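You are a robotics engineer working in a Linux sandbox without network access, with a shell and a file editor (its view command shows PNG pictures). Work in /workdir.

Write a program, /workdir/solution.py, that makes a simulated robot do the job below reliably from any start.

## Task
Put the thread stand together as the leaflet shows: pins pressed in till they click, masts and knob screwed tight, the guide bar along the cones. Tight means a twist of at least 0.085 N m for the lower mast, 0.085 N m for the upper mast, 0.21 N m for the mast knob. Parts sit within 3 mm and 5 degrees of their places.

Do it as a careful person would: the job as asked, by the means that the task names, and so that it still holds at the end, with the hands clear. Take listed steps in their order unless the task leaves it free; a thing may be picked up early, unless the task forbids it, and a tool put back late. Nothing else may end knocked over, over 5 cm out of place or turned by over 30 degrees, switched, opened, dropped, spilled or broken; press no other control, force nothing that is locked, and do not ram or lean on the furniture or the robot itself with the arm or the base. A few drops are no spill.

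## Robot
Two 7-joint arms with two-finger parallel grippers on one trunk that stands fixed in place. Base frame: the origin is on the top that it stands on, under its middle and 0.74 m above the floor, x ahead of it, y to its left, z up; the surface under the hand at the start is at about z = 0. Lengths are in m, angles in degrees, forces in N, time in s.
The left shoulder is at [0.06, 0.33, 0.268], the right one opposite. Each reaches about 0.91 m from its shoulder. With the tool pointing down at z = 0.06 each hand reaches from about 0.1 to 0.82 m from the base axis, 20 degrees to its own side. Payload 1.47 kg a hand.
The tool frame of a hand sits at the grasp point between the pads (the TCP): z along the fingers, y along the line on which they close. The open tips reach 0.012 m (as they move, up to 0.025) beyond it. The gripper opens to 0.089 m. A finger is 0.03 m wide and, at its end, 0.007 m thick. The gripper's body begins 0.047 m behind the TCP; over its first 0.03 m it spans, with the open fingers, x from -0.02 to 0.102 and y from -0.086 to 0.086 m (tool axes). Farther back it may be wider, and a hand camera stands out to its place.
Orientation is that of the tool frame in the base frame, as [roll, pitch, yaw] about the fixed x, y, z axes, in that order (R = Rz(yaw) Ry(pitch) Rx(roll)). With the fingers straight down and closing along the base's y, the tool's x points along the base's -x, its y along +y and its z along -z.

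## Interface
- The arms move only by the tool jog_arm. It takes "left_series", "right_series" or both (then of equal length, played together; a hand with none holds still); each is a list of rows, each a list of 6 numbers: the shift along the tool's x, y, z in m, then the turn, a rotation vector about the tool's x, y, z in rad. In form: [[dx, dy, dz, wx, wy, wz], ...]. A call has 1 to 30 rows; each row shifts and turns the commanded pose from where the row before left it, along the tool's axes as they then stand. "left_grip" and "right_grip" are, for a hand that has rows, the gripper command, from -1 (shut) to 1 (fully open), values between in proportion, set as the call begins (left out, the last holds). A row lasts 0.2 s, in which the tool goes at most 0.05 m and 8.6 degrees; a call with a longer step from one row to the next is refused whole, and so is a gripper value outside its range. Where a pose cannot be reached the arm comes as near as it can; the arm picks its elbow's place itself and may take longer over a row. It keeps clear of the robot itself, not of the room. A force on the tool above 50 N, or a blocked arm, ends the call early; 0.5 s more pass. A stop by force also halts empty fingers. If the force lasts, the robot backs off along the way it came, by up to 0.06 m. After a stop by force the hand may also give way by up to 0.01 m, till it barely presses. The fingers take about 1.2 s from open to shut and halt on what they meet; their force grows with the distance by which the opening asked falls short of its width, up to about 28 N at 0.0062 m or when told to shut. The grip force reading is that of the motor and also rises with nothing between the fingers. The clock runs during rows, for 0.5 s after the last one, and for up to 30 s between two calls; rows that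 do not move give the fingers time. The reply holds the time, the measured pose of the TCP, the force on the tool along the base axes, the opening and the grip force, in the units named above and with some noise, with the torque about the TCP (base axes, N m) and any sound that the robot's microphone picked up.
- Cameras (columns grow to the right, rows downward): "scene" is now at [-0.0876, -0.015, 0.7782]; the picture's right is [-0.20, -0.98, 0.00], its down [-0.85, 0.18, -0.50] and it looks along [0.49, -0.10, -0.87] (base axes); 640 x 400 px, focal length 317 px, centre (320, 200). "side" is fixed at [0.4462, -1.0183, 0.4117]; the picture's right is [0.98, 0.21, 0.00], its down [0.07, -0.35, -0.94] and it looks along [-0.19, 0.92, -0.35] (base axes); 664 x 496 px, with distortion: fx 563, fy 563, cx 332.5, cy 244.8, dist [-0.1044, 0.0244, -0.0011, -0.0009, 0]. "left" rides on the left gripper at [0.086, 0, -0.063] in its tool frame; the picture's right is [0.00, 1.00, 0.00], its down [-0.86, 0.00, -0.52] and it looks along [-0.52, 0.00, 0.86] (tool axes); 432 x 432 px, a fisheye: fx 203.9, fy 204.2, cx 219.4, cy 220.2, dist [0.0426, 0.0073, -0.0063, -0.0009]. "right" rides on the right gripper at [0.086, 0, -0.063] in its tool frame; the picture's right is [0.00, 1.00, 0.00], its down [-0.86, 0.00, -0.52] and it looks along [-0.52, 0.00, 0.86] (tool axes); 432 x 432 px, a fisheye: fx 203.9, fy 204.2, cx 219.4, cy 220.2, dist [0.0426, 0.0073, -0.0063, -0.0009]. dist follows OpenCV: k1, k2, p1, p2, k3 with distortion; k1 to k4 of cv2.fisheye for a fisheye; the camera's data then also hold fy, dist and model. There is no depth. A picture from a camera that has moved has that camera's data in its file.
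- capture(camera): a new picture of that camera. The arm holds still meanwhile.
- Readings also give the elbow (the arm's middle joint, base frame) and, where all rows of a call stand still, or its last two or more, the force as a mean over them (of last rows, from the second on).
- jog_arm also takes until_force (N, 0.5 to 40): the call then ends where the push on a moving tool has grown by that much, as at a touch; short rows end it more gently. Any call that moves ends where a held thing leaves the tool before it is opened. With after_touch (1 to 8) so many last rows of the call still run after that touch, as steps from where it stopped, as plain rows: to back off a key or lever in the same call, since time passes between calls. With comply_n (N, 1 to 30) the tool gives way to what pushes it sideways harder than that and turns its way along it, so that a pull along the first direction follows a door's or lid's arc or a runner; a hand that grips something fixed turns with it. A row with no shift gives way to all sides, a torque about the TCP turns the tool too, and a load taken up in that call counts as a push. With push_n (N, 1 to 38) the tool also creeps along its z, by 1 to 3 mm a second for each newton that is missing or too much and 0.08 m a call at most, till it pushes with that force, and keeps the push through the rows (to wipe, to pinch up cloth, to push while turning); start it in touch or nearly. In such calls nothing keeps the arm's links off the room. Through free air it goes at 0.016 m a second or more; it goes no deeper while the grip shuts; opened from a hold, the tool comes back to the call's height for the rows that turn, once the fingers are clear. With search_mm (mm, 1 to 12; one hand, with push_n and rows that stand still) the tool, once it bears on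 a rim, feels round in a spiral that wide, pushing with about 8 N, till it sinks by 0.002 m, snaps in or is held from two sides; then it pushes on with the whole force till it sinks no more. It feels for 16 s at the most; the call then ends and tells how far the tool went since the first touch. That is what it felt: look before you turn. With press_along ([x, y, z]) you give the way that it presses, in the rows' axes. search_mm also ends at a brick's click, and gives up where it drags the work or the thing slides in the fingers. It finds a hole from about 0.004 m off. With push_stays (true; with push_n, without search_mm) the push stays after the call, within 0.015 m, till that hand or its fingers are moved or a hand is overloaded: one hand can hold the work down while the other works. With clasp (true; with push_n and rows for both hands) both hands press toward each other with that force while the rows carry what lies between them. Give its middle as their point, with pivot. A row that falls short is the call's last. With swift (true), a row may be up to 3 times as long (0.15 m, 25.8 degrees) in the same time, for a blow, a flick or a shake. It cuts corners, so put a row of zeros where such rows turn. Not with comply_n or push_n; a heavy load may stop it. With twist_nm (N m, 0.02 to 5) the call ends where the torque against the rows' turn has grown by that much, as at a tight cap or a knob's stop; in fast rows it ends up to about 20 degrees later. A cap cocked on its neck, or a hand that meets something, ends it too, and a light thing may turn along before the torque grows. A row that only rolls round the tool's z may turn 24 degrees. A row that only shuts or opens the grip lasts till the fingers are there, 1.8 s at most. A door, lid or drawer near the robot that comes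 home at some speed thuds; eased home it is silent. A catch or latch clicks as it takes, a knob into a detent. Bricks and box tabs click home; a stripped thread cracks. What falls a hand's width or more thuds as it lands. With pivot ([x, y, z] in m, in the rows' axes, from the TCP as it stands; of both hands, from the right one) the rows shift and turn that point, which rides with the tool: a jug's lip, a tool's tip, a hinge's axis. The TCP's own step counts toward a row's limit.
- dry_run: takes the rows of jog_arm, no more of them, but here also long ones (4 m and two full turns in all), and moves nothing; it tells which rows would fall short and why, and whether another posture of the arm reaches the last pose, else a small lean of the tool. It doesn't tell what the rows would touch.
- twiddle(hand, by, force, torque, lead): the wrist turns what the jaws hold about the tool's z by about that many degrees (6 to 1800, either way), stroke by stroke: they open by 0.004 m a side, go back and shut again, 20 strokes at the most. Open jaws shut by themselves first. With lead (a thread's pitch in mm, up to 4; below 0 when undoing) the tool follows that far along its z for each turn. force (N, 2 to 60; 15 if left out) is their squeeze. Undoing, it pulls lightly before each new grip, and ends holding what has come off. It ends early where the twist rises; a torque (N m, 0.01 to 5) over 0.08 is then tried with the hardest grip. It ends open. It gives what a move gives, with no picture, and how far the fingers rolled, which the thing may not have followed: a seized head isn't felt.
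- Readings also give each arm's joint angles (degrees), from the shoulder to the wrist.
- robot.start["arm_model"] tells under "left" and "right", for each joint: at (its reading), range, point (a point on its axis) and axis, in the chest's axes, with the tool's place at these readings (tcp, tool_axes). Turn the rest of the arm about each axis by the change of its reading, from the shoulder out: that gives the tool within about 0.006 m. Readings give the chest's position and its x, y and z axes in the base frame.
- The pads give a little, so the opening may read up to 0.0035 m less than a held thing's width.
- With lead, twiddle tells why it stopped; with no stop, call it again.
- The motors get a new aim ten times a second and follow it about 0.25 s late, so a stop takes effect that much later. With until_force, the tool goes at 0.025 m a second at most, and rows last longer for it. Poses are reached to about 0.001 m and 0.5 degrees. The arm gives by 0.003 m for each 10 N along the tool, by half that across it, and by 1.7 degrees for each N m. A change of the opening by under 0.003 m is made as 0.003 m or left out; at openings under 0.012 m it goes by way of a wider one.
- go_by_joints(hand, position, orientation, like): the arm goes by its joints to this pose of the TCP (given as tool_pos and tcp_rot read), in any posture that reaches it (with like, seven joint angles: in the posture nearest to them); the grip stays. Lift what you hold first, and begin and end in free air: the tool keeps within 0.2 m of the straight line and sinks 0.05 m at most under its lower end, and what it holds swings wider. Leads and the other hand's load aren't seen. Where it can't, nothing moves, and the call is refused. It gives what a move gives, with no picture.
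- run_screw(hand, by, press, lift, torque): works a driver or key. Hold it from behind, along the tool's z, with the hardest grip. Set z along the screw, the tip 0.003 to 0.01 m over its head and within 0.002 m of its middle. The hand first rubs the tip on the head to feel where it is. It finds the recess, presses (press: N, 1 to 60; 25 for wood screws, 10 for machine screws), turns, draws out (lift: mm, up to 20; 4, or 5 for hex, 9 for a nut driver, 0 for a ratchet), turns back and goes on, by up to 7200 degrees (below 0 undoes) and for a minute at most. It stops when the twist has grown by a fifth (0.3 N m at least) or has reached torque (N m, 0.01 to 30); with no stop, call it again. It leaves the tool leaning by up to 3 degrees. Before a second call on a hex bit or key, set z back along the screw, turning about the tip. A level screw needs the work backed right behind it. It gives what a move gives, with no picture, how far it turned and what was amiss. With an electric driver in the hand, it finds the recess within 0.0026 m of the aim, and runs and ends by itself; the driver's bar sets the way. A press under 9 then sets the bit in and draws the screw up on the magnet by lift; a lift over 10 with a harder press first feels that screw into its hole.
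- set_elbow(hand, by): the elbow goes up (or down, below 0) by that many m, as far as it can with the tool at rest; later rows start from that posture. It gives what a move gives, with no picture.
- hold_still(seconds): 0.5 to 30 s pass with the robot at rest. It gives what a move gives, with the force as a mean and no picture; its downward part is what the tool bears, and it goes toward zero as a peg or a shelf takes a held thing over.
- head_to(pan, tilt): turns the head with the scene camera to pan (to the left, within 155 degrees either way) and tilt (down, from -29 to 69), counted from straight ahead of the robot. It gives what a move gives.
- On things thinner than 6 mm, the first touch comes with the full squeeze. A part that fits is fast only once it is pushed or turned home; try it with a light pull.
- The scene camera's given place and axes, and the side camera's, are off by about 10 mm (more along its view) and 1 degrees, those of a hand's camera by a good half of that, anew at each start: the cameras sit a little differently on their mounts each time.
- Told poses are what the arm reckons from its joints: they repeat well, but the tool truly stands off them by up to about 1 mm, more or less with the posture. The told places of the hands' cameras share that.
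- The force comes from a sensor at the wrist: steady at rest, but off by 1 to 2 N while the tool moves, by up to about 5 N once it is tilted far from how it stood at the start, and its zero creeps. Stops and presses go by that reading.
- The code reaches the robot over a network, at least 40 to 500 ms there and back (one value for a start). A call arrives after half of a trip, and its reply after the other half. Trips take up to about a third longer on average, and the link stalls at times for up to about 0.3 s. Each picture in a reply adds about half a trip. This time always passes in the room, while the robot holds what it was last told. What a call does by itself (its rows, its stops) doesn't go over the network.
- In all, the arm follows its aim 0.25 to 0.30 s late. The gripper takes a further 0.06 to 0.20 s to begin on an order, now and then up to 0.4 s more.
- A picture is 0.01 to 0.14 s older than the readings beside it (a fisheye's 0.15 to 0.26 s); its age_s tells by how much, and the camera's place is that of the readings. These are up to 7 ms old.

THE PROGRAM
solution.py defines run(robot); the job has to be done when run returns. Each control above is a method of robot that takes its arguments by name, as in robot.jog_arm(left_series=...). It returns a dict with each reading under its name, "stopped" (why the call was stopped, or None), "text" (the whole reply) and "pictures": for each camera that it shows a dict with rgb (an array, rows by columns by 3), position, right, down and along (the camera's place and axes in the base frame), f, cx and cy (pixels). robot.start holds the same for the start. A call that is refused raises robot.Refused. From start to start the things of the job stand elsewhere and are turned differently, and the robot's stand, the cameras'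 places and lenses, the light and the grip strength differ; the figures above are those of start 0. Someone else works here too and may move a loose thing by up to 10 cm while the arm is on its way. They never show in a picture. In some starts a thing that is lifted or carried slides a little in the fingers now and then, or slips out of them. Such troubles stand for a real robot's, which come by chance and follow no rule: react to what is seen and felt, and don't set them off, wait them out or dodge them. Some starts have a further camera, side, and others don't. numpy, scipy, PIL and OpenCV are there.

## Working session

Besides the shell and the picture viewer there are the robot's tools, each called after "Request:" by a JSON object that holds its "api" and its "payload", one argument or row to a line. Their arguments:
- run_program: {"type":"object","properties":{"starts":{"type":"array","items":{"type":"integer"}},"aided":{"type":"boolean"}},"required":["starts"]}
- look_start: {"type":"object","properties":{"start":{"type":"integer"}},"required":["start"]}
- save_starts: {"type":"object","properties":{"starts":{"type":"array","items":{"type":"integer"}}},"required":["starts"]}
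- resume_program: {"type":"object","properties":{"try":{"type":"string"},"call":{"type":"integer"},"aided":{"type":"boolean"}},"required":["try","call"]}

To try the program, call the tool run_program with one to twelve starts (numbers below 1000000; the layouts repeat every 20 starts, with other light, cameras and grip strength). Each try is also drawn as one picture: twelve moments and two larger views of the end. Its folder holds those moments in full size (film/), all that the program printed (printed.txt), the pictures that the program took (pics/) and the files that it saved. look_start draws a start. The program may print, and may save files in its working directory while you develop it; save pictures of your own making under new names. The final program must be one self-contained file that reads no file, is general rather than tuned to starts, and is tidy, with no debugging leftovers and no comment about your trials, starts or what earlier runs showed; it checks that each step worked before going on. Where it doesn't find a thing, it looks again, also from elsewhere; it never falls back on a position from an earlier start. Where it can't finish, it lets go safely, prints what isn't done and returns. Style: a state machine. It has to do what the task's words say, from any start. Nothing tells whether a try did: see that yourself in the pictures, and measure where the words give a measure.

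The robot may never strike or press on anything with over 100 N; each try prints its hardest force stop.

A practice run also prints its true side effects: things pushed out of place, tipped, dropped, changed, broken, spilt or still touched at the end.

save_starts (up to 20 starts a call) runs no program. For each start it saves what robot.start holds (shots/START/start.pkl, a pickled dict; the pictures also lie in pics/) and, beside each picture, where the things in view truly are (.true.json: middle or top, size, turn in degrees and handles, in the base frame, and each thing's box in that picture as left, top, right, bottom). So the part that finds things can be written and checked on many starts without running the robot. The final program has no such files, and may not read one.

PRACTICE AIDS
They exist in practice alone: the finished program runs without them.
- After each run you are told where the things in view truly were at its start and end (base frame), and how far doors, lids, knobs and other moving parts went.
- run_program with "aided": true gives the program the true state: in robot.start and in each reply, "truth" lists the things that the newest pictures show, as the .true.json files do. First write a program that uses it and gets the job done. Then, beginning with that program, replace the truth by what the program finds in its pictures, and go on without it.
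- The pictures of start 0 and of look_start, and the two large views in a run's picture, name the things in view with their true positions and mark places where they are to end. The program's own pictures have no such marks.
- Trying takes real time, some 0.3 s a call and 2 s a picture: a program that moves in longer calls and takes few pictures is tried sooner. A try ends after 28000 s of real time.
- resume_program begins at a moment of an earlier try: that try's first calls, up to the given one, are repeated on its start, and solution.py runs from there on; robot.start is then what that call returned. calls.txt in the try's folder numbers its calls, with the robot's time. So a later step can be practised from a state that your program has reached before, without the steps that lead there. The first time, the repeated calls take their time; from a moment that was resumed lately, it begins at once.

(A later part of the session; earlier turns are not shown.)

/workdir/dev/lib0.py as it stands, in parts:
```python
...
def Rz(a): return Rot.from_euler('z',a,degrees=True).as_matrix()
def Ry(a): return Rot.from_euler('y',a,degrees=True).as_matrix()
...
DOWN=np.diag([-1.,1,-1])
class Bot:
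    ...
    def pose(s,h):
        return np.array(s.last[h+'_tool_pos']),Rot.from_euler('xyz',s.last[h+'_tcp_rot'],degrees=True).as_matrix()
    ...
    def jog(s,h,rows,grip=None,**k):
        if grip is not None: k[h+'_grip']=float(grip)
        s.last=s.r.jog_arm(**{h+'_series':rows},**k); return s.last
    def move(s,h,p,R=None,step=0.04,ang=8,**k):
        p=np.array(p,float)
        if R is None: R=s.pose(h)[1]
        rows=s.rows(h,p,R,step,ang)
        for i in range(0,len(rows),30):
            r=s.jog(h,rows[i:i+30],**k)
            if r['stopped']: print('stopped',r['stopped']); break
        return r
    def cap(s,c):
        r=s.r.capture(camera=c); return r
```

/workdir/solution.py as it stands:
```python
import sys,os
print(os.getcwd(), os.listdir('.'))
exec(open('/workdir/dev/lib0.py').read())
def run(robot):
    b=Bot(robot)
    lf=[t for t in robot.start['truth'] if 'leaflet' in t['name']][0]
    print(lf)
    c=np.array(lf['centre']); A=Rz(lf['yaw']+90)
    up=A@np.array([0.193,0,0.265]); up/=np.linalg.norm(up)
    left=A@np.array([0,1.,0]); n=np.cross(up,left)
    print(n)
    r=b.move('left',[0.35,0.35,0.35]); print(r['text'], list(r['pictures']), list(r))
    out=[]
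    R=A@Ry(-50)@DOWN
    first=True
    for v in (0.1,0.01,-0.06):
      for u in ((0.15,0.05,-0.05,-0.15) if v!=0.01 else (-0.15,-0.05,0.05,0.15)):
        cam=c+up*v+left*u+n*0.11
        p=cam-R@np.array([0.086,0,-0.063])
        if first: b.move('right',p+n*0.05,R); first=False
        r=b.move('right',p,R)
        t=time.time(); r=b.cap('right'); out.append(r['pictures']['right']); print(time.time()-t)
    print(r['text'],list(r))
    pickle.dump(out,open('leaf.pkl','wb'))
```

Request:
{"api": "run_program", "payload": {
  "starts": [0],
  "aided": true
}}

```text
start 0: the program ran to its end; ended at 29 s after 26 calls; force stops 7, the hardest at 84 N; side effects: thread stand leaflet is still touched; picture: runs/003_start0/film.png
truly, at the start (base frame, m): thread stand base middle [0.253, -0.08, 0.017], turned -97.0 degrees; cone holder middle [0.216, 0.298, 0.026], turned 168.0 degrees; quilting thread cone middle [0.348, -0.398, 0.058], turned 82.0 degrees; cone holder middle [0.311, 0.224, 0.026], turned -171.0 degrees; quilting thread cone middle [0.428, -0.514, 0.022], turned 87.0 degrees; cone holder middle [0.389, 0.052, 0.023], turned -25.0 degrees; quilting thread cone middle [0.424, -0.206, 0.022], turned -34.0 degrees; stand pincushion middle [0.254, 0.099, 0.027], turned -133.0 degrees; guide bar middle [0.166, -0.361, 0.022], turned -97.0 degrees; cone pin middle [0.387, 0.242, 0.053], turned -97.0 degrees; cone pin middle [0.379, 0.177, 0.053], turned -97.0 degrees; cone pin middle [0.371, 0.113, 0.053], turned -97.0 degrees; lower mast middle [0.245, -0.285, 0.067], turned -97.0 degrees; upper mast middle [0.225, -0.454, 0.06], turned -97.0 degrees; mast knob middle [0.233, -0.339, 0.019], turned 171.0 degrees; thread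 stand leaflet middle [0.56, -0.139, 0.133], turned -94.0 degrees
truly, at the end (base frame, m): thread stand base middle [0.253, -0.08, 0.017], turned -97.0 degrees; cone holder middle [0.199, 0.301, 0.026], turned 168.0 degrees; quilting thread cone middle [0.288, -0.528, 0.058], turned 65.0 degrees; cone holder middle [0.294, 0.226, 0.026], turned -171.0 degrees; quilting thread cone middle [0.428, -0.514, 0.022], turned 87.0 degrees; cone holder middle [0.36, 0.049, 0.022], turned -17.0 degrees; quilting thread cone middle [0.338, -0.201, 0.022], turned -7.0 degrees; stand pincushion middle [0.236, 0.102, 0.027], turned -132.0 degrees; guide bar middle [0.126, -0.438, 0.022], turned -115.0 degrees; cone pin middle [0.367, 0.246, 0.053], turned -96.0 degrees; cone pin middle [0.36, 0.181, 0.053], turned -96.0 degrees; cone pin middle [0.353, 0.117, 0.053], turned -96.0 degrees; lower mast middle [0.224, -0.391, 0.067], turned -115.0 degrees; upper mast middle [0.152, -0.545, 0.06], turned -115.0 degrees; mast knob middle [0.196, -0.437, 0.019], turned 153.0 degrees; thread stand leaflet middle [0.456, -0.18, 0.133], turned -95.0 degrees
_joint angles: [21.2, -38.4, -16.8, 128.5, -10.3, 88.6, -171.9]
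left_elbow: [-0.0671, 0.3961, 0.5291]
right_tool_pos: [0.4067, -0.2211, 0.3113]
right_tcp_rot: [179.9, -0.1, 179.9]
right_force: [-0.1, -0.3, -0.1]
right_moment: [0.04, -0.01, 0.0]
right_grip_width: 0.0889
right_finger_force: 0.2
right_joint angles: [64.7, -29.8, -37.3, 124.7, -17.7, 80.3, -145.5]
right_elbow: [0.0421, -0.4421, 0.5432]
left joints allow a turn about the tool's z of: [80.0, -360.0]
chest position: [-0.0001, -0.0, 0.2682]
chest axes: [[1.0, 0.0, 0.0], [0.0, 1.0, 0.0], [0.0, 0.0, 1.0]]
head pan, tilt: [-11.8, 60.2] [] ['stopped', 'text', 'clock', 'left_tool_pos', 'left_tcp_rot', 'left_force', 'left_moment', 'left_grip_width', 'left_finger_force', 'left_joint angles', 'left_elbow', 'right_tool_pos', 'right_tcp_rot', 'right_force', 'right_moment', 'right_grip_width', 'right_finger_force', 'right_joint angles', 'right_elbow', "left joints allow a turn about the tool's z of", 'chest position', 'chest axes', 'head pan, tilt', 'truth', 'pictures']
1.1543214321136475
1.1216599941253662
0.9393680095672607
0.7232155799865723
stopped stopped in row 3 (right hand): the force on the tool passed its limit at 61 N (the readings are from after the stop); the commanded pose is now the measured one
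1.3355660438537598
stopped stopped in row 3 (right hand): the force on the tool passed its limit at 50 N (the readings are from after the stop); the commanded pose is now the measured one
1.310112476348877
stopped stopped in row 4 (right hand): the force on the tool passed its limit at 81 N (the readings are from after the stop); the commanded pose is now the measured one
0.7667255401611328
1.2883222103118896
stopped stopped in row 3 (right hand): the force on the tool passed its limit at 80 N (the readings are from after the stop); the commanded pose is now the measured one
1.3430023193359375
stopped stopped in row 4 (right hand): the force on the tool passed its limit at 84 N (the readings are from after the stop); the commanded pose is now the measured one
0.9820539951324463
stopped stopped in row 4 (right hand): the force on the tool passed its limit at 77 N (the readings are from after the stop); the commanded pose is now the measured one
1.1367175579071045
stopped stopped in row 4 (right hand): the force on the tool passed its limit at 79 N (the readings are from after the stop); the commanded pose is now the measured one
0.9968962669372559
taken ['stopped', 'text', 'taken', 'truth', 'pictures']
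```

```bash
cd /workdir; ls runs/003_start0 runs/003_start0/pics; head -c 1500 runs/003_start0/printed.txt; cat runs/003_start0/calls.txt | cut -c1-200 | head -30
```

```text
runs/003_start0:
calls.txt
film
film.png
leaf.pkl
pics
printed.txt
solution.py

runs/003_start0/pics:
000_left.json
000_left.png
000_right.json
000_right.png
000_scene.json
000_scene.png
000_side.json
000_side.png
005_right.json
005_right.png
007_right.json
007_right.png
010_right.json
010_right.png
012_right.json
012_right.png
014_right.json
014_right.png
017_right.json
017_right.png
019_right.json
019_right.png
021_right.json
021_right.png
024_right.json
024_right.png
026_right.json
026_right.png
028_right.json
028_right.png
031_right.json
031_right.png
/workdir/runs/003_start0 ['.link', 'solution.py', 'printed.txt', 'pics']
{'name': 'thread stand leaflet', 'centre': [0.56, -0.139, 0.133], 'size': [0.42, 0.193, 0.265], 'yaw': -94.0, 'tilt': 0, 'foot_top_z': [0.0, 0.265]}
[-0.80637111  0.05638696  0.58871568]
clock: 3.1
left_tool_pos: [0.3505, 0.3497, 0.3505]
left_tcp_rot: [-180.0, 0.0, 179.9]
left_force: [0.0, -0.1, 0.1]
left_moment: [0.02, -0.01, 0.0]
left_grip_width: 0.0889
left_finger_force: 0.1
left_joint angles: [21.2, -38.4, -16.8, 128.5, -10.3, 88.6, -171.9]
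left_elbow: [-0.0671, 0.3961, 0.5291]
right_tool_pos: [0.4067, -0.2211, 0.3113]
right_tcp_rot: [179.9, -0.1, 179.9]
right_force: [-0.1, -0.3, -0.1]
right_moment: [0.04, -0.01, 0.0]
right_grip_width: 0.0889
right_finger_force: 0.2
right_joint angles: [64.7, -29.8, -37.3, 124.7, -17.7, 80.3, -145.5]
right_elbow: [0.0421, -0.4421, 0.5432]
left joints allow a turn about the tool's z of: [80.0, -360.0]
chest position: [-0.0001, -0.0, 0.2682]
chest axes: [[1.0, 0.0, 0.0], [0.0, 1.0, 0.0], [0.0, 0.0, 1.0]]
head pan, tilt: [-11.8, 60.2] [] ['stopped', 'text', 'clock', 'left_tool_pos', 'left_tcp_rot', 'left_force', 'left_moment', 'left_grip_width', 'left_finger_force', 'left_joint angles', 'left_elbow', 'right_tool_pos', 'right_tcp_rot', 'right_force', 'right_moment', 'right_grip_width', 'right_finger_force', 'right_joint angles', 'right_elbow', "left joints allow a turn about the tool's z of", 'chest position', 'chest axes', 'head pan, tilt', 'truth', 'pictures']
1.1543211 3.1 s jog_arm
2 5.5 s jog_arm
3 6.8 s jog_arm
4 7.1 s capture
5 8.7 s jog_arm
6 9.0 s capture
7 10.6 s jog_arm
8 11.0 s capture
9 12.5 s jog_arm
10 12.8 s capture
11 14.5 s jog_arm
12 14.8 s capture
13 16.4 s jog_arm
14 16.7 s capture
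15 18.6 s jog_arm
16 18.8 s capture
17 20.8 s jog_arm
18 21.1 s capture
19 22.5 s jog_arm
20 23.0 s capture
21 24.6 s jog_arm
22 24.9 s capture
23 26.6 s jog_arm
24 26.9 s capture
25 28.6 s jog_arm
26 28.9 s capture
```

View /workdir/runs/003_start0/film.png

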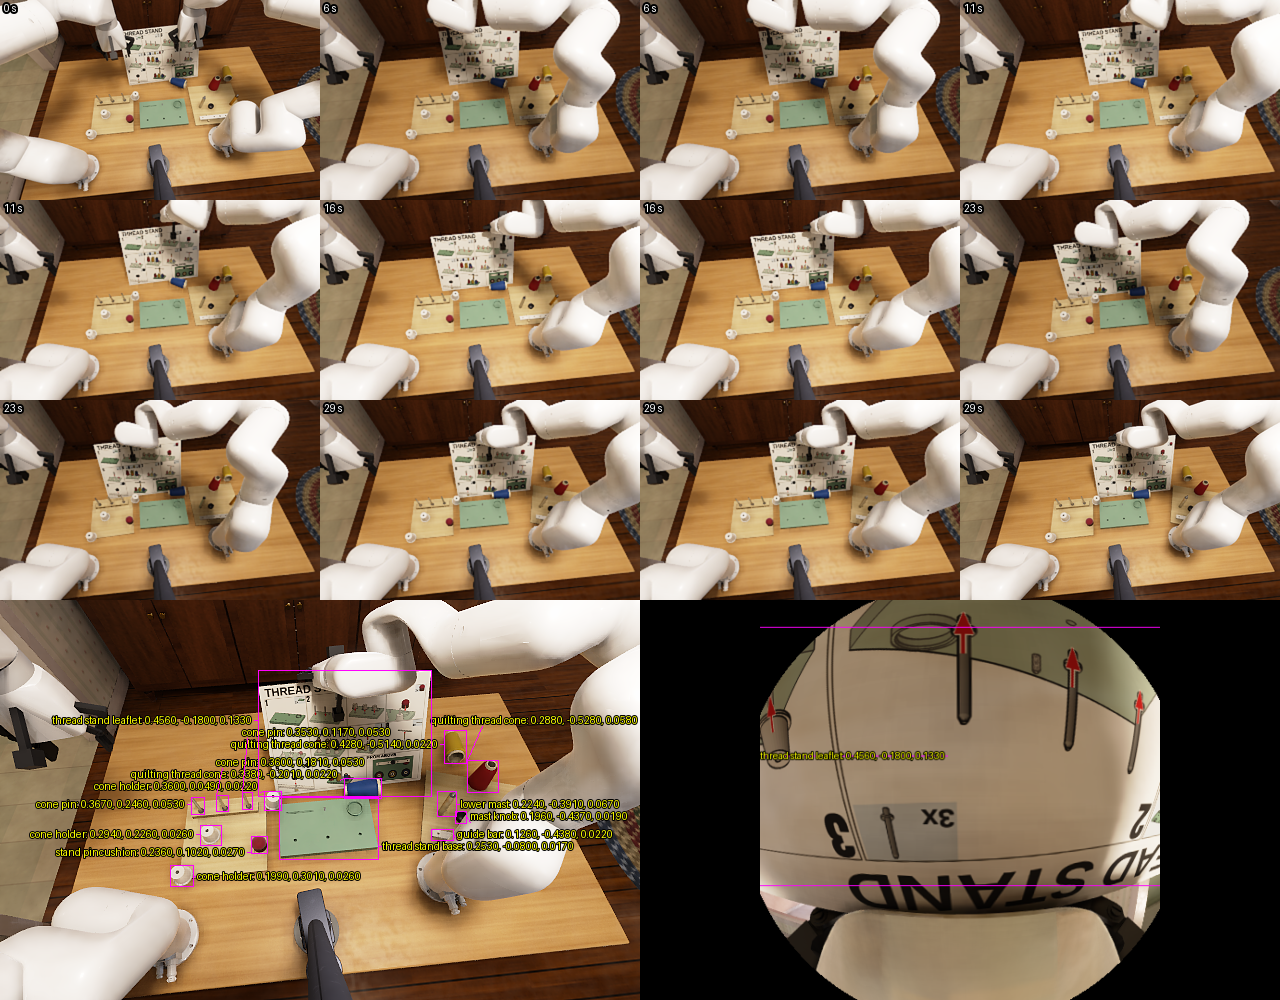

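```bash
cd /workdir; sed -i 's/n\*0.11/n*0.175/; s/for v in (0.1,0.01,-0.06)/for v in (0.11,0.03,-0.04)/; s/v!=0.01/v!=0.03/; s/print(r\[.text.\].*//; s/^print(os.getcwd.*//' solution.py; sed -i 's/; *$//' solution.py; python3 - <<'E'
s=open('/workdir/solution.py').read()
s=s.replace("0.35]); \n","0.35])\n").replace("    \n","")
open('/workdir/solution.py','w').write(s)
E
cat solution.py
```

```text
import sys,os

exec(open('/workdir/dev/lib0.py').read())
def run(robot):
    b=Bot(robot)
    lf=[t for t in robot.start['truth'] if 'leaflet' in t['name']][0]
    print(lf)
    c=np.array(lf['centre']); A=Rz(lf['yaw']+90)
    up=A@np.array([0.193,0,0.265]); up/=np.linalg.norm(up)
    left=A@np.array([0,1.,0]); n=np.cross(up,left)
    print(n)
    r=b.move('left',[0.35,0.35,0.35])
    out=[]
    R=A@Ry(-50)@DOWN
    first=True
    for v in (0.11,0.03,-0.04):
      for u in ((0.15,0.05,-0.05,-0.15) if v!=0.03 else (-0.15,-0.05,0.05,0.15)):
        cam=c+up*v+left*u+n*0.175
        p=cam-R@np.array([0.086,0,-0.063])
        if first: b.move('right',p+n*0.05,R); first=False
        r=b.move('right',p,R)
        t=time.time(); r=b.cap('right'); out.append(r['pictures']['right']); print(time.time()-t)
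    pickle.dump(out,open('leaf.pkl','wb'))
```

Request:
{"api": "run_program", "payload": {
  "starts": [17],
  "aided": true
}}

```text
start 17: the program ran to its end; ended at 21 s after 26 calls; force stops 0; side effects: none; picture: runs/004_start17/film.png
truly, at the start (base frame, m): thread stand base middle [0.234, 0.044, 0.017], turned -90.0 degrees; cone holder middle [0.224, 0.472, 0.018], turned 91.0 degrees; quilting thread cone middle [0.324, -0.243, 0.058], turned 11.0 degrees; cone holder middle [0.2, 0.314, 0.026], turned -90.0 degrees; quilting thread cone middle [0.35, -0.353, 0.058], turned 37.0 degrees; cone holder middle [0.188, 0.239, 0.026], turned -90.0 degrees; quilting thread cone middle [0.347, -0.155, 0.058], turned -90.0 degrees; stand pincushion middle [0.265, 0.279, 0.027], turned -90.0 degrees; guide bar middle [0.179, -0.246, 0.022], turned -90.0 degrees; cone pin middle [0.331, 0.378, 0.053], turned -90.0 degrees; cone pin middle [0.33, 0.313, 0.053], turned -90.0 degrees; cone pin middle [0.33, 0.248, 0.053], turned -90.0 degrees; lower mast middle [0.249, -0.161, 0.067], turned -90.0 degrees; upper mast middle [0.248, -0.331, 0.06], turned -90.0 degrees; mast knob middle [0.246, -0.273, 0.019], turned 151.0 degrees; thread stand leaflet middle [0.52, 0.121, 0.133], turned -88.0 degrees
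truly, at the end (base frame, m): thread stand base middle [0.234, 0.044, 0.017], turned -90.0 degrees; cone holder middle [0.224, 0.472, 0.018], turned 91.0 degrees; quilting thread cone middle [0.324, -0.243, 0.058], turned 11.0 degrees; cone holder middle [0.2, 0.314, 0.026], turned -90.0 degrees; quilting thread cone middle [0.35, -0.353, 0.058], turned 37.0 degrees; cone holder middle [0.188, 0.239, 0.026], turned -90.0 degrees; quilting thread cone middle [0.347, -0.155, 0.058], turned -90.0 degrees; stand pincushion middle [0.265, 0.279, 0.027], turned -90.0 degrees; guide bar middle [0.179, -0.246, 0.022], turned -90.0 degrees; cone pin middle [0.331, 0.378, 0.053], turned -90.0 degrees; cone pin middle [0.33, 0.313, 0.053], turned -90.0 degrees; cone pin middle [0.33, 0.248, 0.053], turned -90.0 degrees; lower mast middle [0.249, -0.161, 0.067], turned -90.0 degrees; upper mast middle [0.248, -0.331, 0.06], turned -90.0 degrees; mast knob middle [0.246, -0.273, 0.019], turned 151.0 degrees; thread stand leaflet middle [0.52, 0.121, 0.133], turned -88.0 degrees
{'name': 'thread stand leaflet', 'centre': [0.52, 0.121, 0.133], 'size': [0.42, 0.193, 0.265], 'yaw': -88.0, 'tilt': 0, 'foot_top_z': [0.0, 0.265]}
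[-0.80784776 -0.02821067  0.58871568]
0.9601998329162598
0.7884321212768555
0.711869478225708
0.6590621471405029
0.5525739192962646
0.6633017063140869
0.6078207492828369
0.5687828063964844
0.5646746158599854
0.7825002670288086
0.5695335865020752
0.6077401638031006
```

```bash
cd /workdir; cat > dev/cam.py <<'E'
import numpy as np, cv2
def project(p,P):
    P=np.asarray(P,float); d=P-np.array(p['position'])
    x=d@np.array(p['right']); y=d@np.array(p['down']); z=d@np.array(p['along'])
    fy=p.get('fy',p['f'])
    if p.get('model')=='fisheye':
        r=np.hypot(x,y)+1e-12; t=np.arctan2(r,z); k=p['dist']; t2=t*t
        td=t*(1+t2*(k[0]+t2*(k[1]+t2*(k[2]+t2*k[3]))))
        return np.stack([p['cx']+p['f']*td*x/r,p['cy']+fy*td*y/r],-1)
    x=x/z;y=y/z
    if p.get('model')=='radial':
        k=p['dist']; r2=x*x+y*y; s=1+k[0]*r2+k[1]*r2*r2
        x,y=x*s+2*k[2]*x*y+k[3]*(r2+2*x*x),y*s+k[2]*(r2+2*y*y)+2*k[3]*x*y
    return np.stack([p['cx']+p['f']*x,p['cy']+fy*y],-1)
E
python3 - <<'E'
import sys; sys.path.insert(0,'dev')
from cam import *; from lib0 import *
P=pickle.load(open('runs/004_start17/leaf.pkl','rb'))
c=np.array([0.52, 0.121, 0.133]); A=Rz(2)
a=np.radians(54)
def ortho(p,off,a,res=0.0003):
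    up=A@np.array([np.cos(a),0,np.sin(a)]); left=A@np.array([0,1.,0]); n=np.cross(up,left)
    u,v=np.meshgrid(np.arange(0.22,-0.22,-res),np.arange(0.17,-0.17,-res))
    X=c+u[...,None]*left+v[...,None]*up+n*off
    uv=project(p,X).astype(np.float32)
    im=cv2.remap(p['rgb'],uv[...,0],uv[...,1],cv2.INTER_CUBIC)
    w=np.exp(-((uv[...,0]-219)**2+(uv[...,1]-150)**2)/(2*60**2))*(uv[...,1]<255)*(uv[...,1]>3)
    return im,w
best=None
for off in np.arange(-0.01,0.04,0.003):
  for ad in range(50,68,2):
    o=[ortho(p,off,np.radians(ad),0.002) for p in P]
    W=sum(w for i,w in o)+1e-9; M=sum(i.mean(2)*w for i,w in o)/W
    e=(sum((i.mean(2)-M)**2*w for i,w in o)/W)[20:-20,20:-20].mean()
    if best is None or e<best[0]: best=(e,off,ad)
print(best)
o=[ortho(p,best[1],np.radians(best[2])) for p in P]
W=sum(w**6 for i,w in o)+1e-99; M=sum(i*(w**6)[...,None] for i,w in o)/W[...,None]
cv2.imwrite('pics/leaf.png',np.clip(M[...,::-1]*1.2,0,255))
E
```

```text
(np.float64(1471.4932368606253), np.float64(0.014), 60)<stdin>:23: RuntimeWarning: invalid value encountered in divide
[ WARN:0@11.455] global loadsave.cpp:1063 imwrite_ Unsupported depth image for selected encoder is fallbacked to CV_8U.
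```

View /workdir/pics/leaf.png

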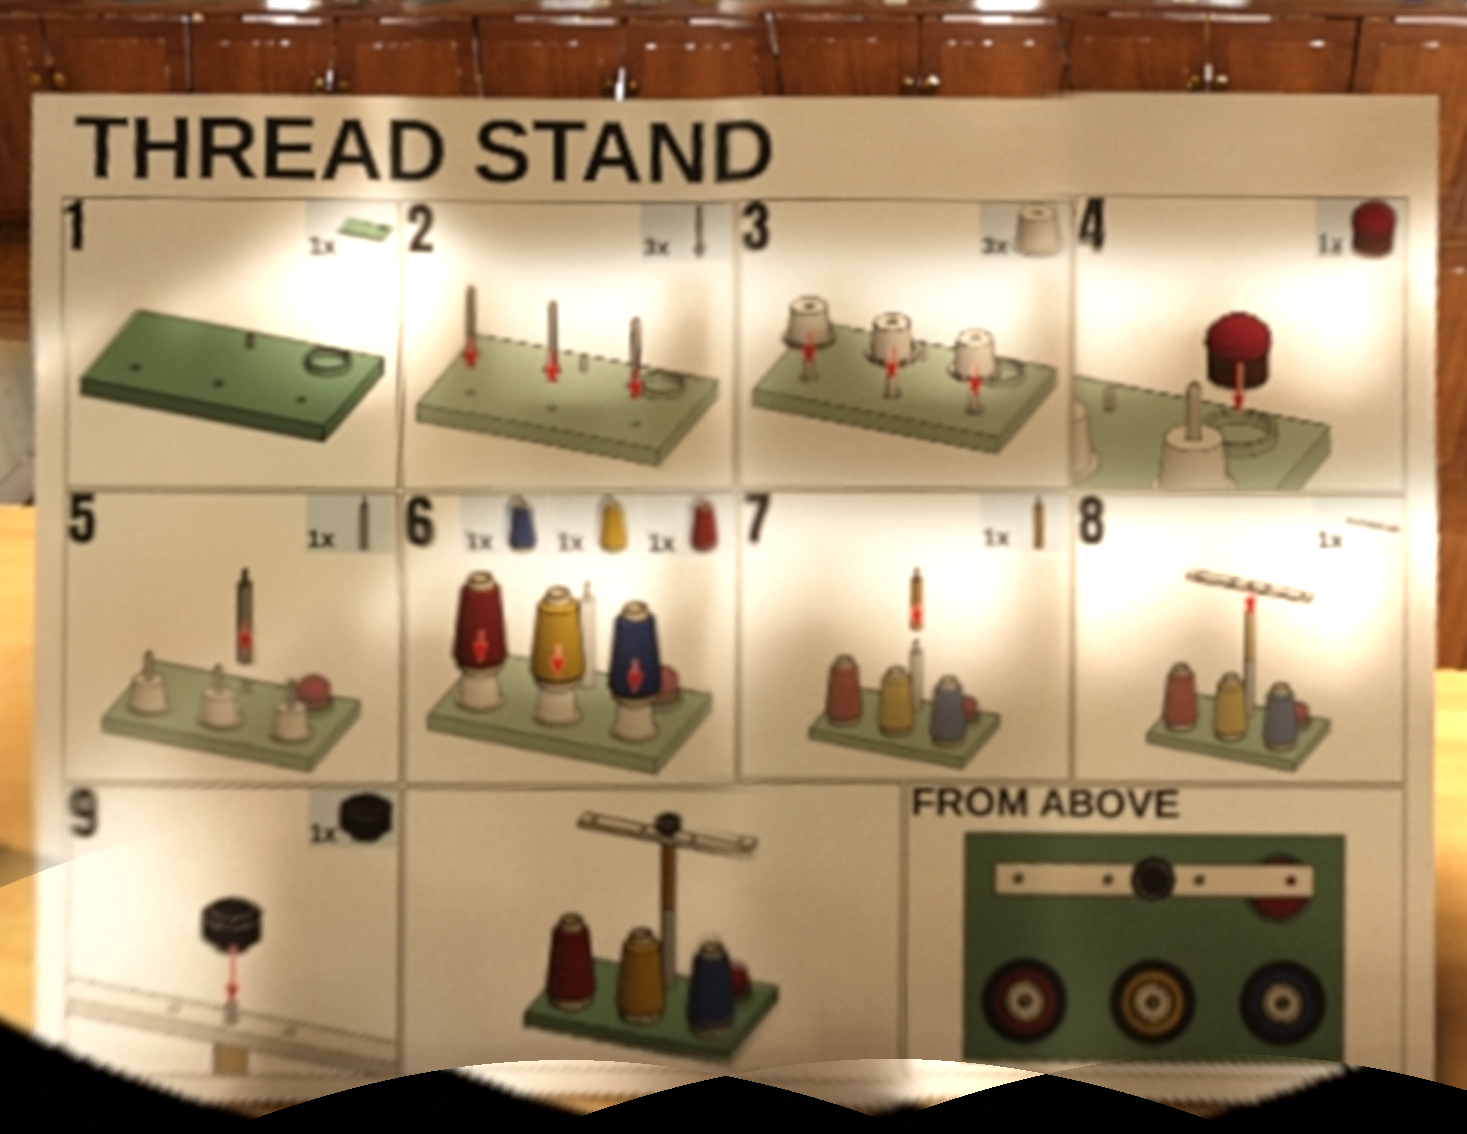

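```bash
cd /workdir; python3 - <<'E'
import sys,json,glob; sys.path.insert(0,'dev')
from cam import *; from lib0 import *
tiles=[]
for s in range(20):
    d=pickle.load(open(f'shots/{s}/start.pkl','rb'))
    lf=None
    for f in glob.glob(f'shots/{s}/pics/*.true.json'):
        for t in json.load(open(f))['things']:
            if 'leaflet' in t['name']: lf=t
    if lf is None:
        im=d['pictures']['scene']['rgb'][40:220,210:430]; im=cv2.resize(im,(294,227))
    else:
        c=np.array(lf['centre']); A=Rz(lf['yaw']+90); a=np.radians(60);res=.0015
        up=A@np.array([np.cos(a),0,np.sin(a)]); left=A@np.array([0,1.,0]); n=np.cross(up,left)
        u,v=np.meshgrid(np.arange(0.22,-0.22,-res),np.arange(0.17,-0.17,-res))
        X=c+u[...,None]*left+v[...,None]*up+n*.014
        p=d['pictures']['scene']
        uv=project(p,X).astype(np.float32)
        im=cv2.remap(p['rgb'],uv[...,0],uv[...,1],cv2.INTER_CUBIC)
    tiles.append(im)
cv2.imwrite('pics/m.png',np.vstack([np.hstack(tiles[i*5:i*5+5]) for i in range(4)])[...,::-1])
E
```

```text
(no output)
```

View /workdir/pics/m.png

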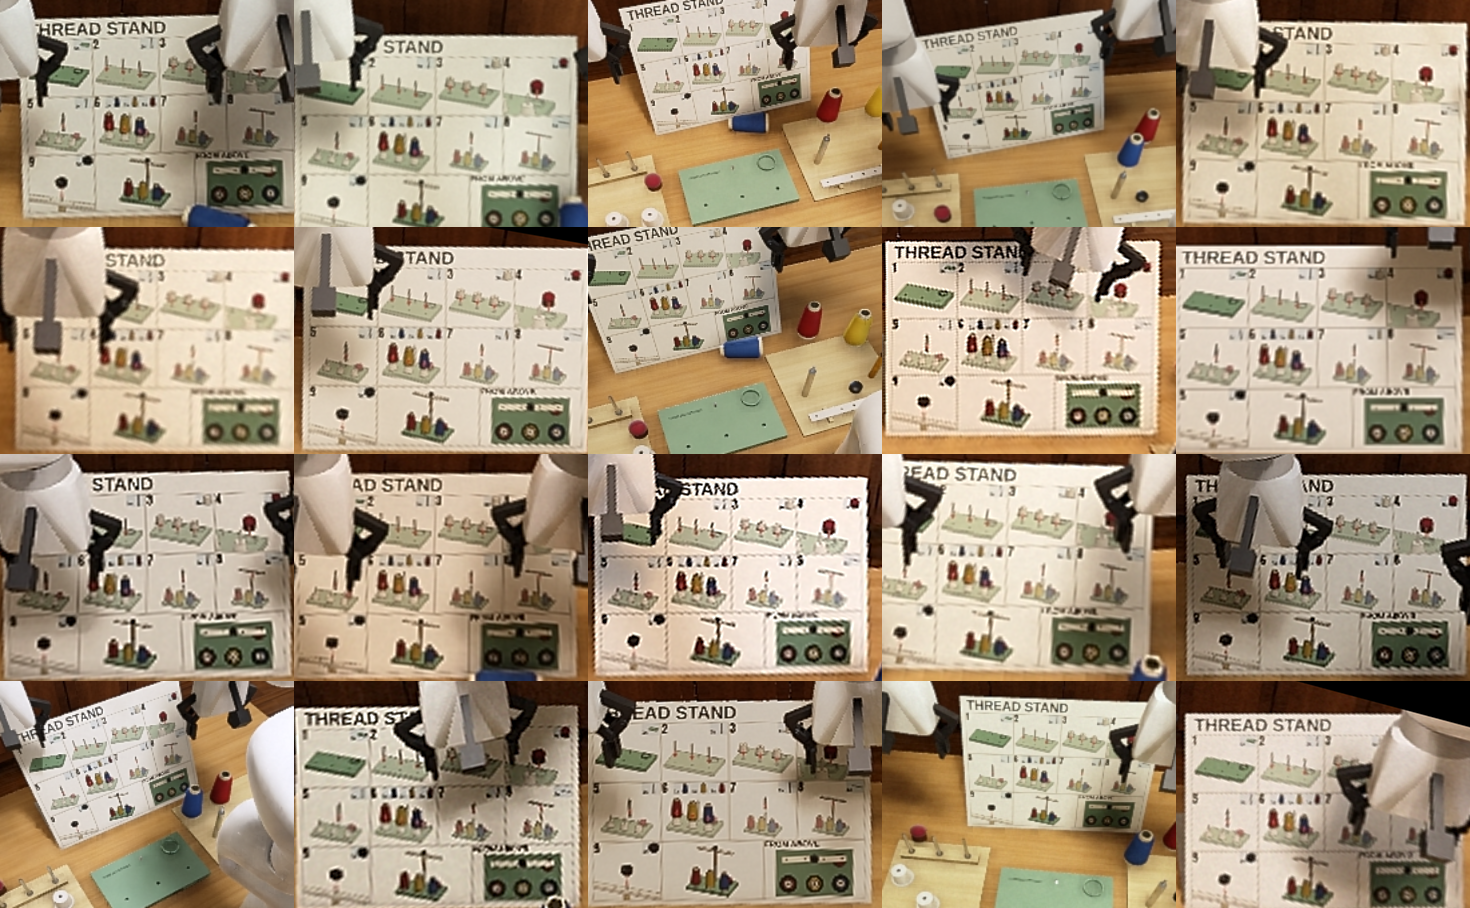

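View /workdir/runs/002_start16/pics/000_side.png

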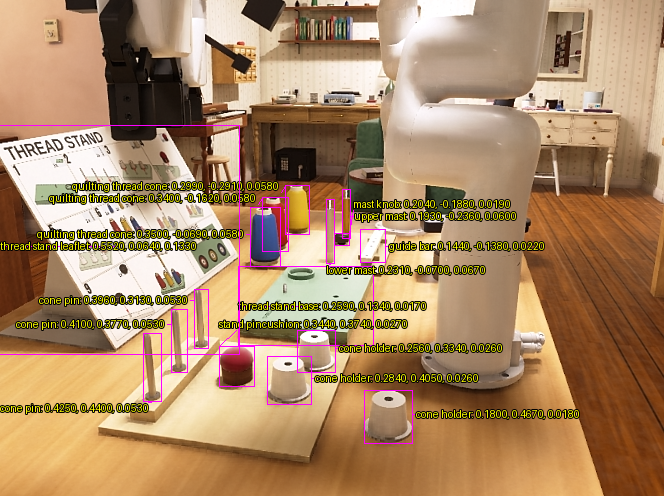

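```bash
cd /workdir; cat > solution.py <<'E'
exec(open('/workdir/dev/lib0.py').read())
def run(robot):
    b=Bot(robot)
    T=robot.start['truth']
    g=lambda n:[np.array(t['centre']) for t in T if n in t['name']]
    out=[]
    def look(h,name,c,yaw,d,z,tilt=0):
        R=Rz(yaw)@Ry(-tilt)@DOWN
        cam=np.r_[c[:2],z]-Rz(yaw)@np.array([d,0,0])
        p=cam-R@np.array([0.086,0,-0.063])
        b.move(h,p,R); b.jog(h,[[0]*6]*2)
        r=b.cap(h); q=r['pictures'][h]; q['name']=name; q['tool']=b.pose(h); out.append(q); print(name,p.round(3),b.pose(h)[0])
    base=g('base')[0]
    b.move('right',[0.3,-0.25,0.3])
    look('left','pins',g('pin')[-2],0,0.08,0.2)
    look('left','hold',np.array([0.2,0.28,0]),0,0.04,0.2)
    look('left','hold',np.array([0.2,0.28,0]),0,0.04,0.15)
    look('left','base',base,0,0.05,0.2)
    look('left','base',base,0,0.02,0.13)
    look('left','base',base+[0.045,-0.04,0],0,0.05,0.12)
    b.move('left',[0.3,0.3,0.3])
    look('right','masts',g('knob')[0],0,0.08,0.22)
    look('right','masts',g('lower')[0],0,0.05,0.22)
    look('right','masts',g('upper')[0],0,0.05,0.22)
    look('right','bar',g('bar')[0],0,0.0,0.22)
    look('right','cones',g('thread cone')[0],0,0.05,0.22)
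    look('right','cones',g('thread cone')[0],0,0.0,0.22)
    pickle.dump(out,open('views.pkl','wb'))
E
```

```text
(no output)
```

Request:
{"api": "run_program", "payload": {
  "starts": [17],
  "aided": true
}}

```text
start 17: the program ran to its end; ended at 38 s after 38 calls; force stops 0; side effects: none; picture: runs/005_start17/film.png
truly, at the start (base frame, m): thread stand base middle [0.234, 0.044, 0.017], turned -90.0 degrees; cone holder middle [0.224, 0.472, 0.018], turned 91.0 degrees; quilting thread cone middle [0.324, -0.243, 0.058], turned 11.0 degrees; cone holder middle [0.2, 0.314, 0.026], turned -90.0 degrees; quilting thread cone middle [0.35, -0.353, 0.058], turned 37.0 degrees; cone holder middle [0.188, 0.239, 0.026], turned -90.0 degrees; quilting thread cone middle [0.347, -0.155, 0.058], turned -90.0 degrees; stand pincushion middle [0.265, 0.279, 0.027], turned -90.0 degrees; guide bar middle [0.179, -0.246, 0.022], turned -90.0 degrees; cone pin middle [0.331, 0.378, 0.053], turned -90.0 degrees; cone pin middle [0.33, 0.313, 0.053], turned -90.0 degrees; cone pin middle [0.33, 0.248, 0.053], turned -90.0 degrees; lower mast middle [0.249, -0.161, 0.067], turned -90.0 degrees; upper mast middle [0.248, -0.331, 0.06], turned -90.0 degrees; mast knob middle [0.246, -0.273, 0.019], turned 151.0 degrees; thread stand leaflet middle [0.52, 0.121, 0.133], turned -88.0 degrees
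truly, at the end (base frame, m): thread stand base middle [0.234, 0.044, 0.017], turned -90.0 degrees; cone holder middle [0.224, 0.472, 0.018], turned 91.0 degrees; quilting thread cone middle [0.324, -0.243, 0.058], turned 11.0 degrees; cone holder middle [0.2, 0.314, 0.026], turned -90.0 degrees; quilting thread cone middle [0.35, -0.353, 0.058], turned 37.0 degrees; cone holder middle [0.188, 0.239, 0.026], turned -90.0 degrees; quilting thread cone middle [0.347, -0.155, 0.058], turned -90.0 degrees; stand pincushion middle [0.265, 0.279, 0.027], turned -90.0 degrees; guide bar middle [0.179, -0.246, 0.022], turned -90.0 degrees; cone pin middle [0.331, 0.378, 0.053], turned -90.0 degrees; cone pin middle [0.33, 0.313, 0.053], turned -90.0 degrees; cone pin middle [0.33, 0.248, 0.053], turned -90.0 degrees; lower mast middle [0.249, -0.161, 0.067], turned -90.0 degrees; upper mast middle [0.248, -0.331, 0.06], turned -90.0 degrees; mast knob middle [0.246, -0.273, 0.019], turned 151.0 degrees; cone board middle [0.267, -0.246, 0.011], turned -90.0 degrees
pins [0.336 0.313 0.137] [0.3364 0.3128 0.1371]
hold [0.246 0.28  0.137] [0.2458 0.2803 0.1371]
hold [0.246 0.28  0.087] [0.2455 0.2797 0.0867]
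base [0.27  0.044 0.137] [0.2695 0.0434 0.1368]
base [0.3   0.044 0.067] [0.3002 0.0449 0.0677]
base [0.315 0.004 0.057] [0.3147 0.0041 0.0565]
masts [ 0.252 -0.273  0.157] [ 0.2519 -0.2733  0.1569]
masts [ 0.285 -0.161  0.157] [ 0.2838 -0.1621  0.1568]
masts [ 0.284 -0.331  0.157] [ 0.2847 -0.3302  0.1566]
bar [ 0.265 -0.246  0.157] [ 0.2644 -0.2461  0.1567]
cones [ 0.36  -0.243  0.157] [ 0.3606 -0.2432  0.1569]
cones [ 0.41  -0.243  0.157] [ 0.4093 -0.2429  0.1575]
```

```bash
cd /workdir; python3 - <<'E'
import pickle,cv2,numpy as np
P=pickle.load(open('runs/005_start17/views.pkl','rb'))
def t(p): return cv2.resize(p['rgb'][:330,:,::-1][::-1,::-1],None,fx=1.6,fy=1.6,interpolation=cv2.INTER_CUBIC)
cv2.imwrite('pics/m.png',np.vstack([np.hstack([t(P[0]),t(P[2])]),np.hstack([t(P[3]),t(P[5])])]))
cv2.imwrite('pics/m2.png',np.vstack([np.hstack([t(P[6]),t(P[8])]),np.hstack([t(P[9]),t(P[10])])]))
E
```

```text
(no output)
```

View /workdir/pics/m.png

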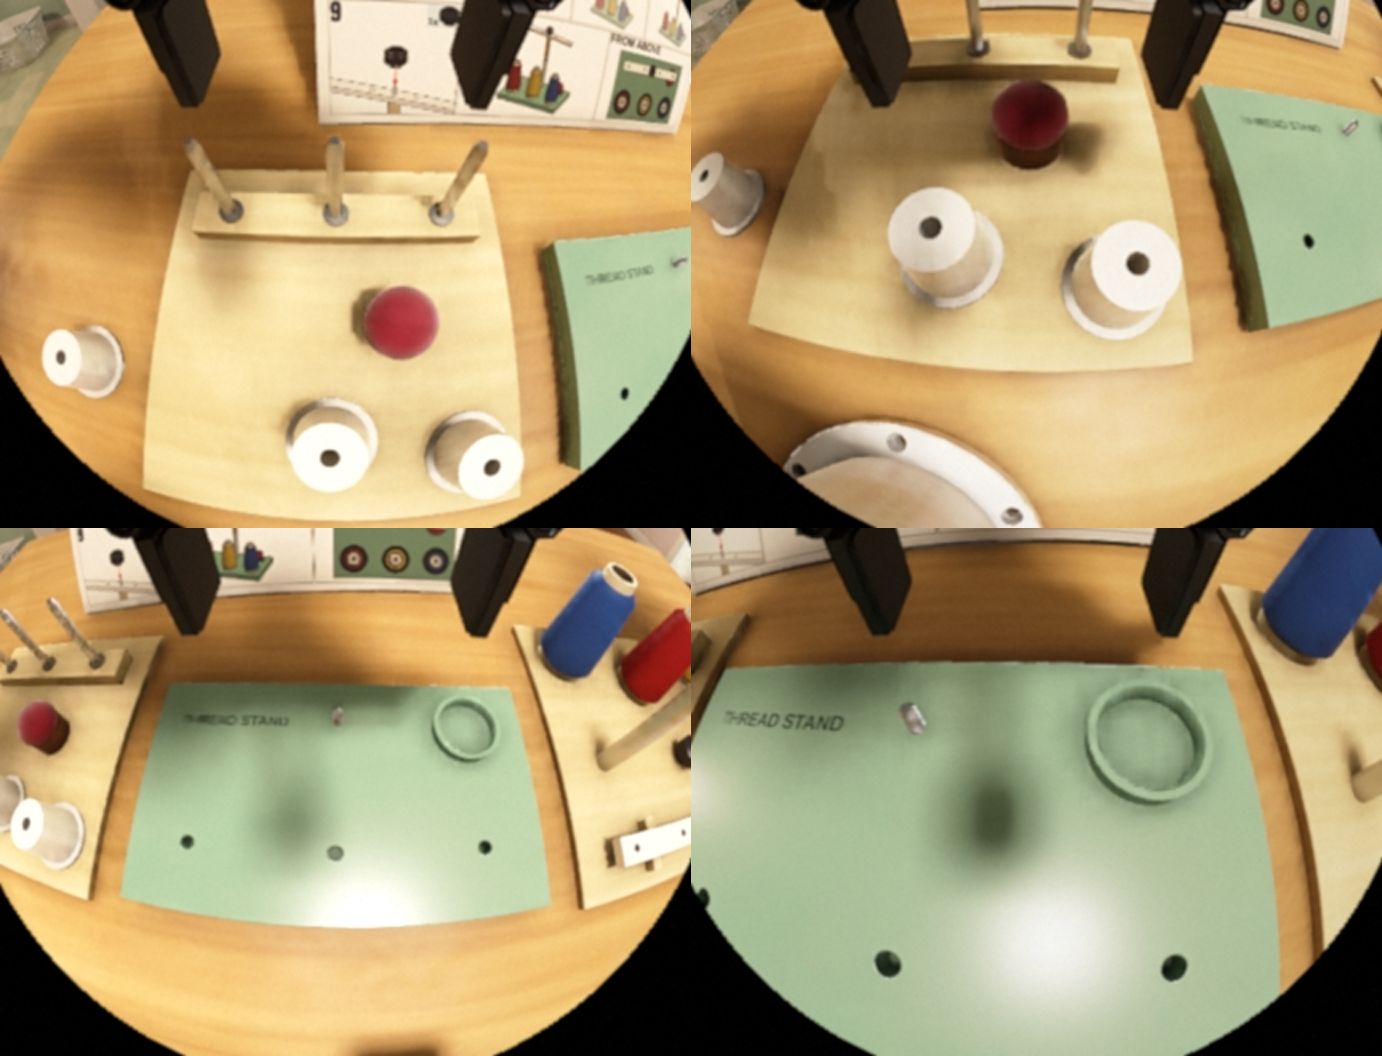

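View /workdir/pics/m2.png

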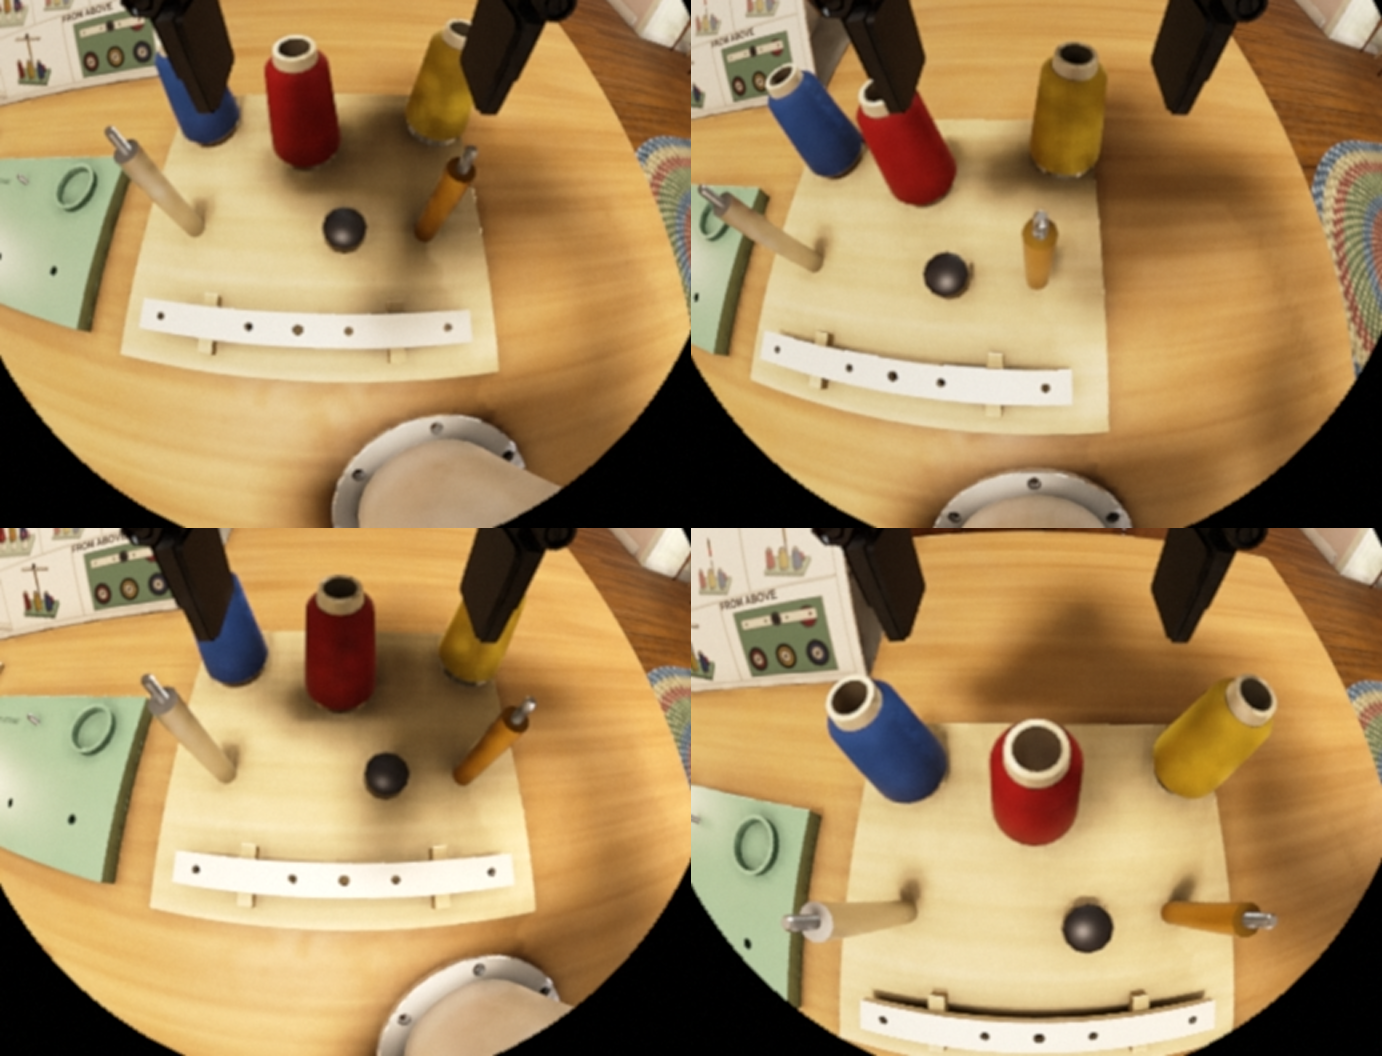

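```bash
cd /workdir
python3 - <<'E'
import sys; sys.path.insert(0,'dev')
from cam import *; from lib0 import *
P=pickle.load(open('runs/005_start17/views.pkl','rb'))
c=np.array([0.234,0.044,0.0]); res=0.0004
ims=[]
for p in (P[3],P[4],P[5],P[0]):
    u,v=np.meshgrid(np.arange(0.14,-0.14,-res),np.arange(0.09,-0.09,-res))
    X=c+np.stack([v,u,0*u+0.022],-1)
    uv=project(p,X).astype(np.float32)
    im=cv2.remap(p['rgb'],uv[...,0],uv[...,1],cv2.INTER_CUBIC)
    im[::25,::25]=(255,0,0)
    ims.append(im)
cv2.imwrite('pics/m.png',np.vstack([np.hstack(ims[:2]),np.hstack(ims[2:])])[...,::-1])
for p in P[:4]:
    t,R=p['tool']; print(R.T@(p['position']-t), R.T@p['along'], R.T@p['right'],p['f'],p['fy'],p['cx'],p['cy'],p['dist'])
E
```

```text
[ 0.08669135  0.0005485  -0.0629514 ] [-0.51530338  0.00140198  0.85700068] [-2.57635258e-04  1.00000197e+00 -1.69955293e-03] 203.9 204.2 219.4 220.2 [ 0.0426  0.0073 -0.0063 -0.0009]
[ 0.08700109  0.00054816 -0.0628    ] [-0.51619869  0.00120094  0.8564    ] [-2.54668588e-04  1.00000197e+00 -1.50000000e-03] 203.9 204.2 219.4 220.2 [ 0.0426  0.0073 -0.0063 -0.0009]
[ 0.08701727  0.00080597 -0.06309664] [-0.5157195   0.00192057  0.85670502] [-3.72692183e-04  1.00002171e+00 -2.50131618e-03] 203.9 204.2 219.4 220.2 [ 0.0426  0.0073 -0.0063 -0.0009]
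[ 0.08662135  0.0008492  -0.06279802] [-0.51569265  0.00099483  0.85670512] [ 3.48469981e-04  1.00000092e+00 -8.98789088e-04] 203.9 204.2 219.4 220.2 [ 0.0426  0.0073 -0.0063 -0.0009]
```

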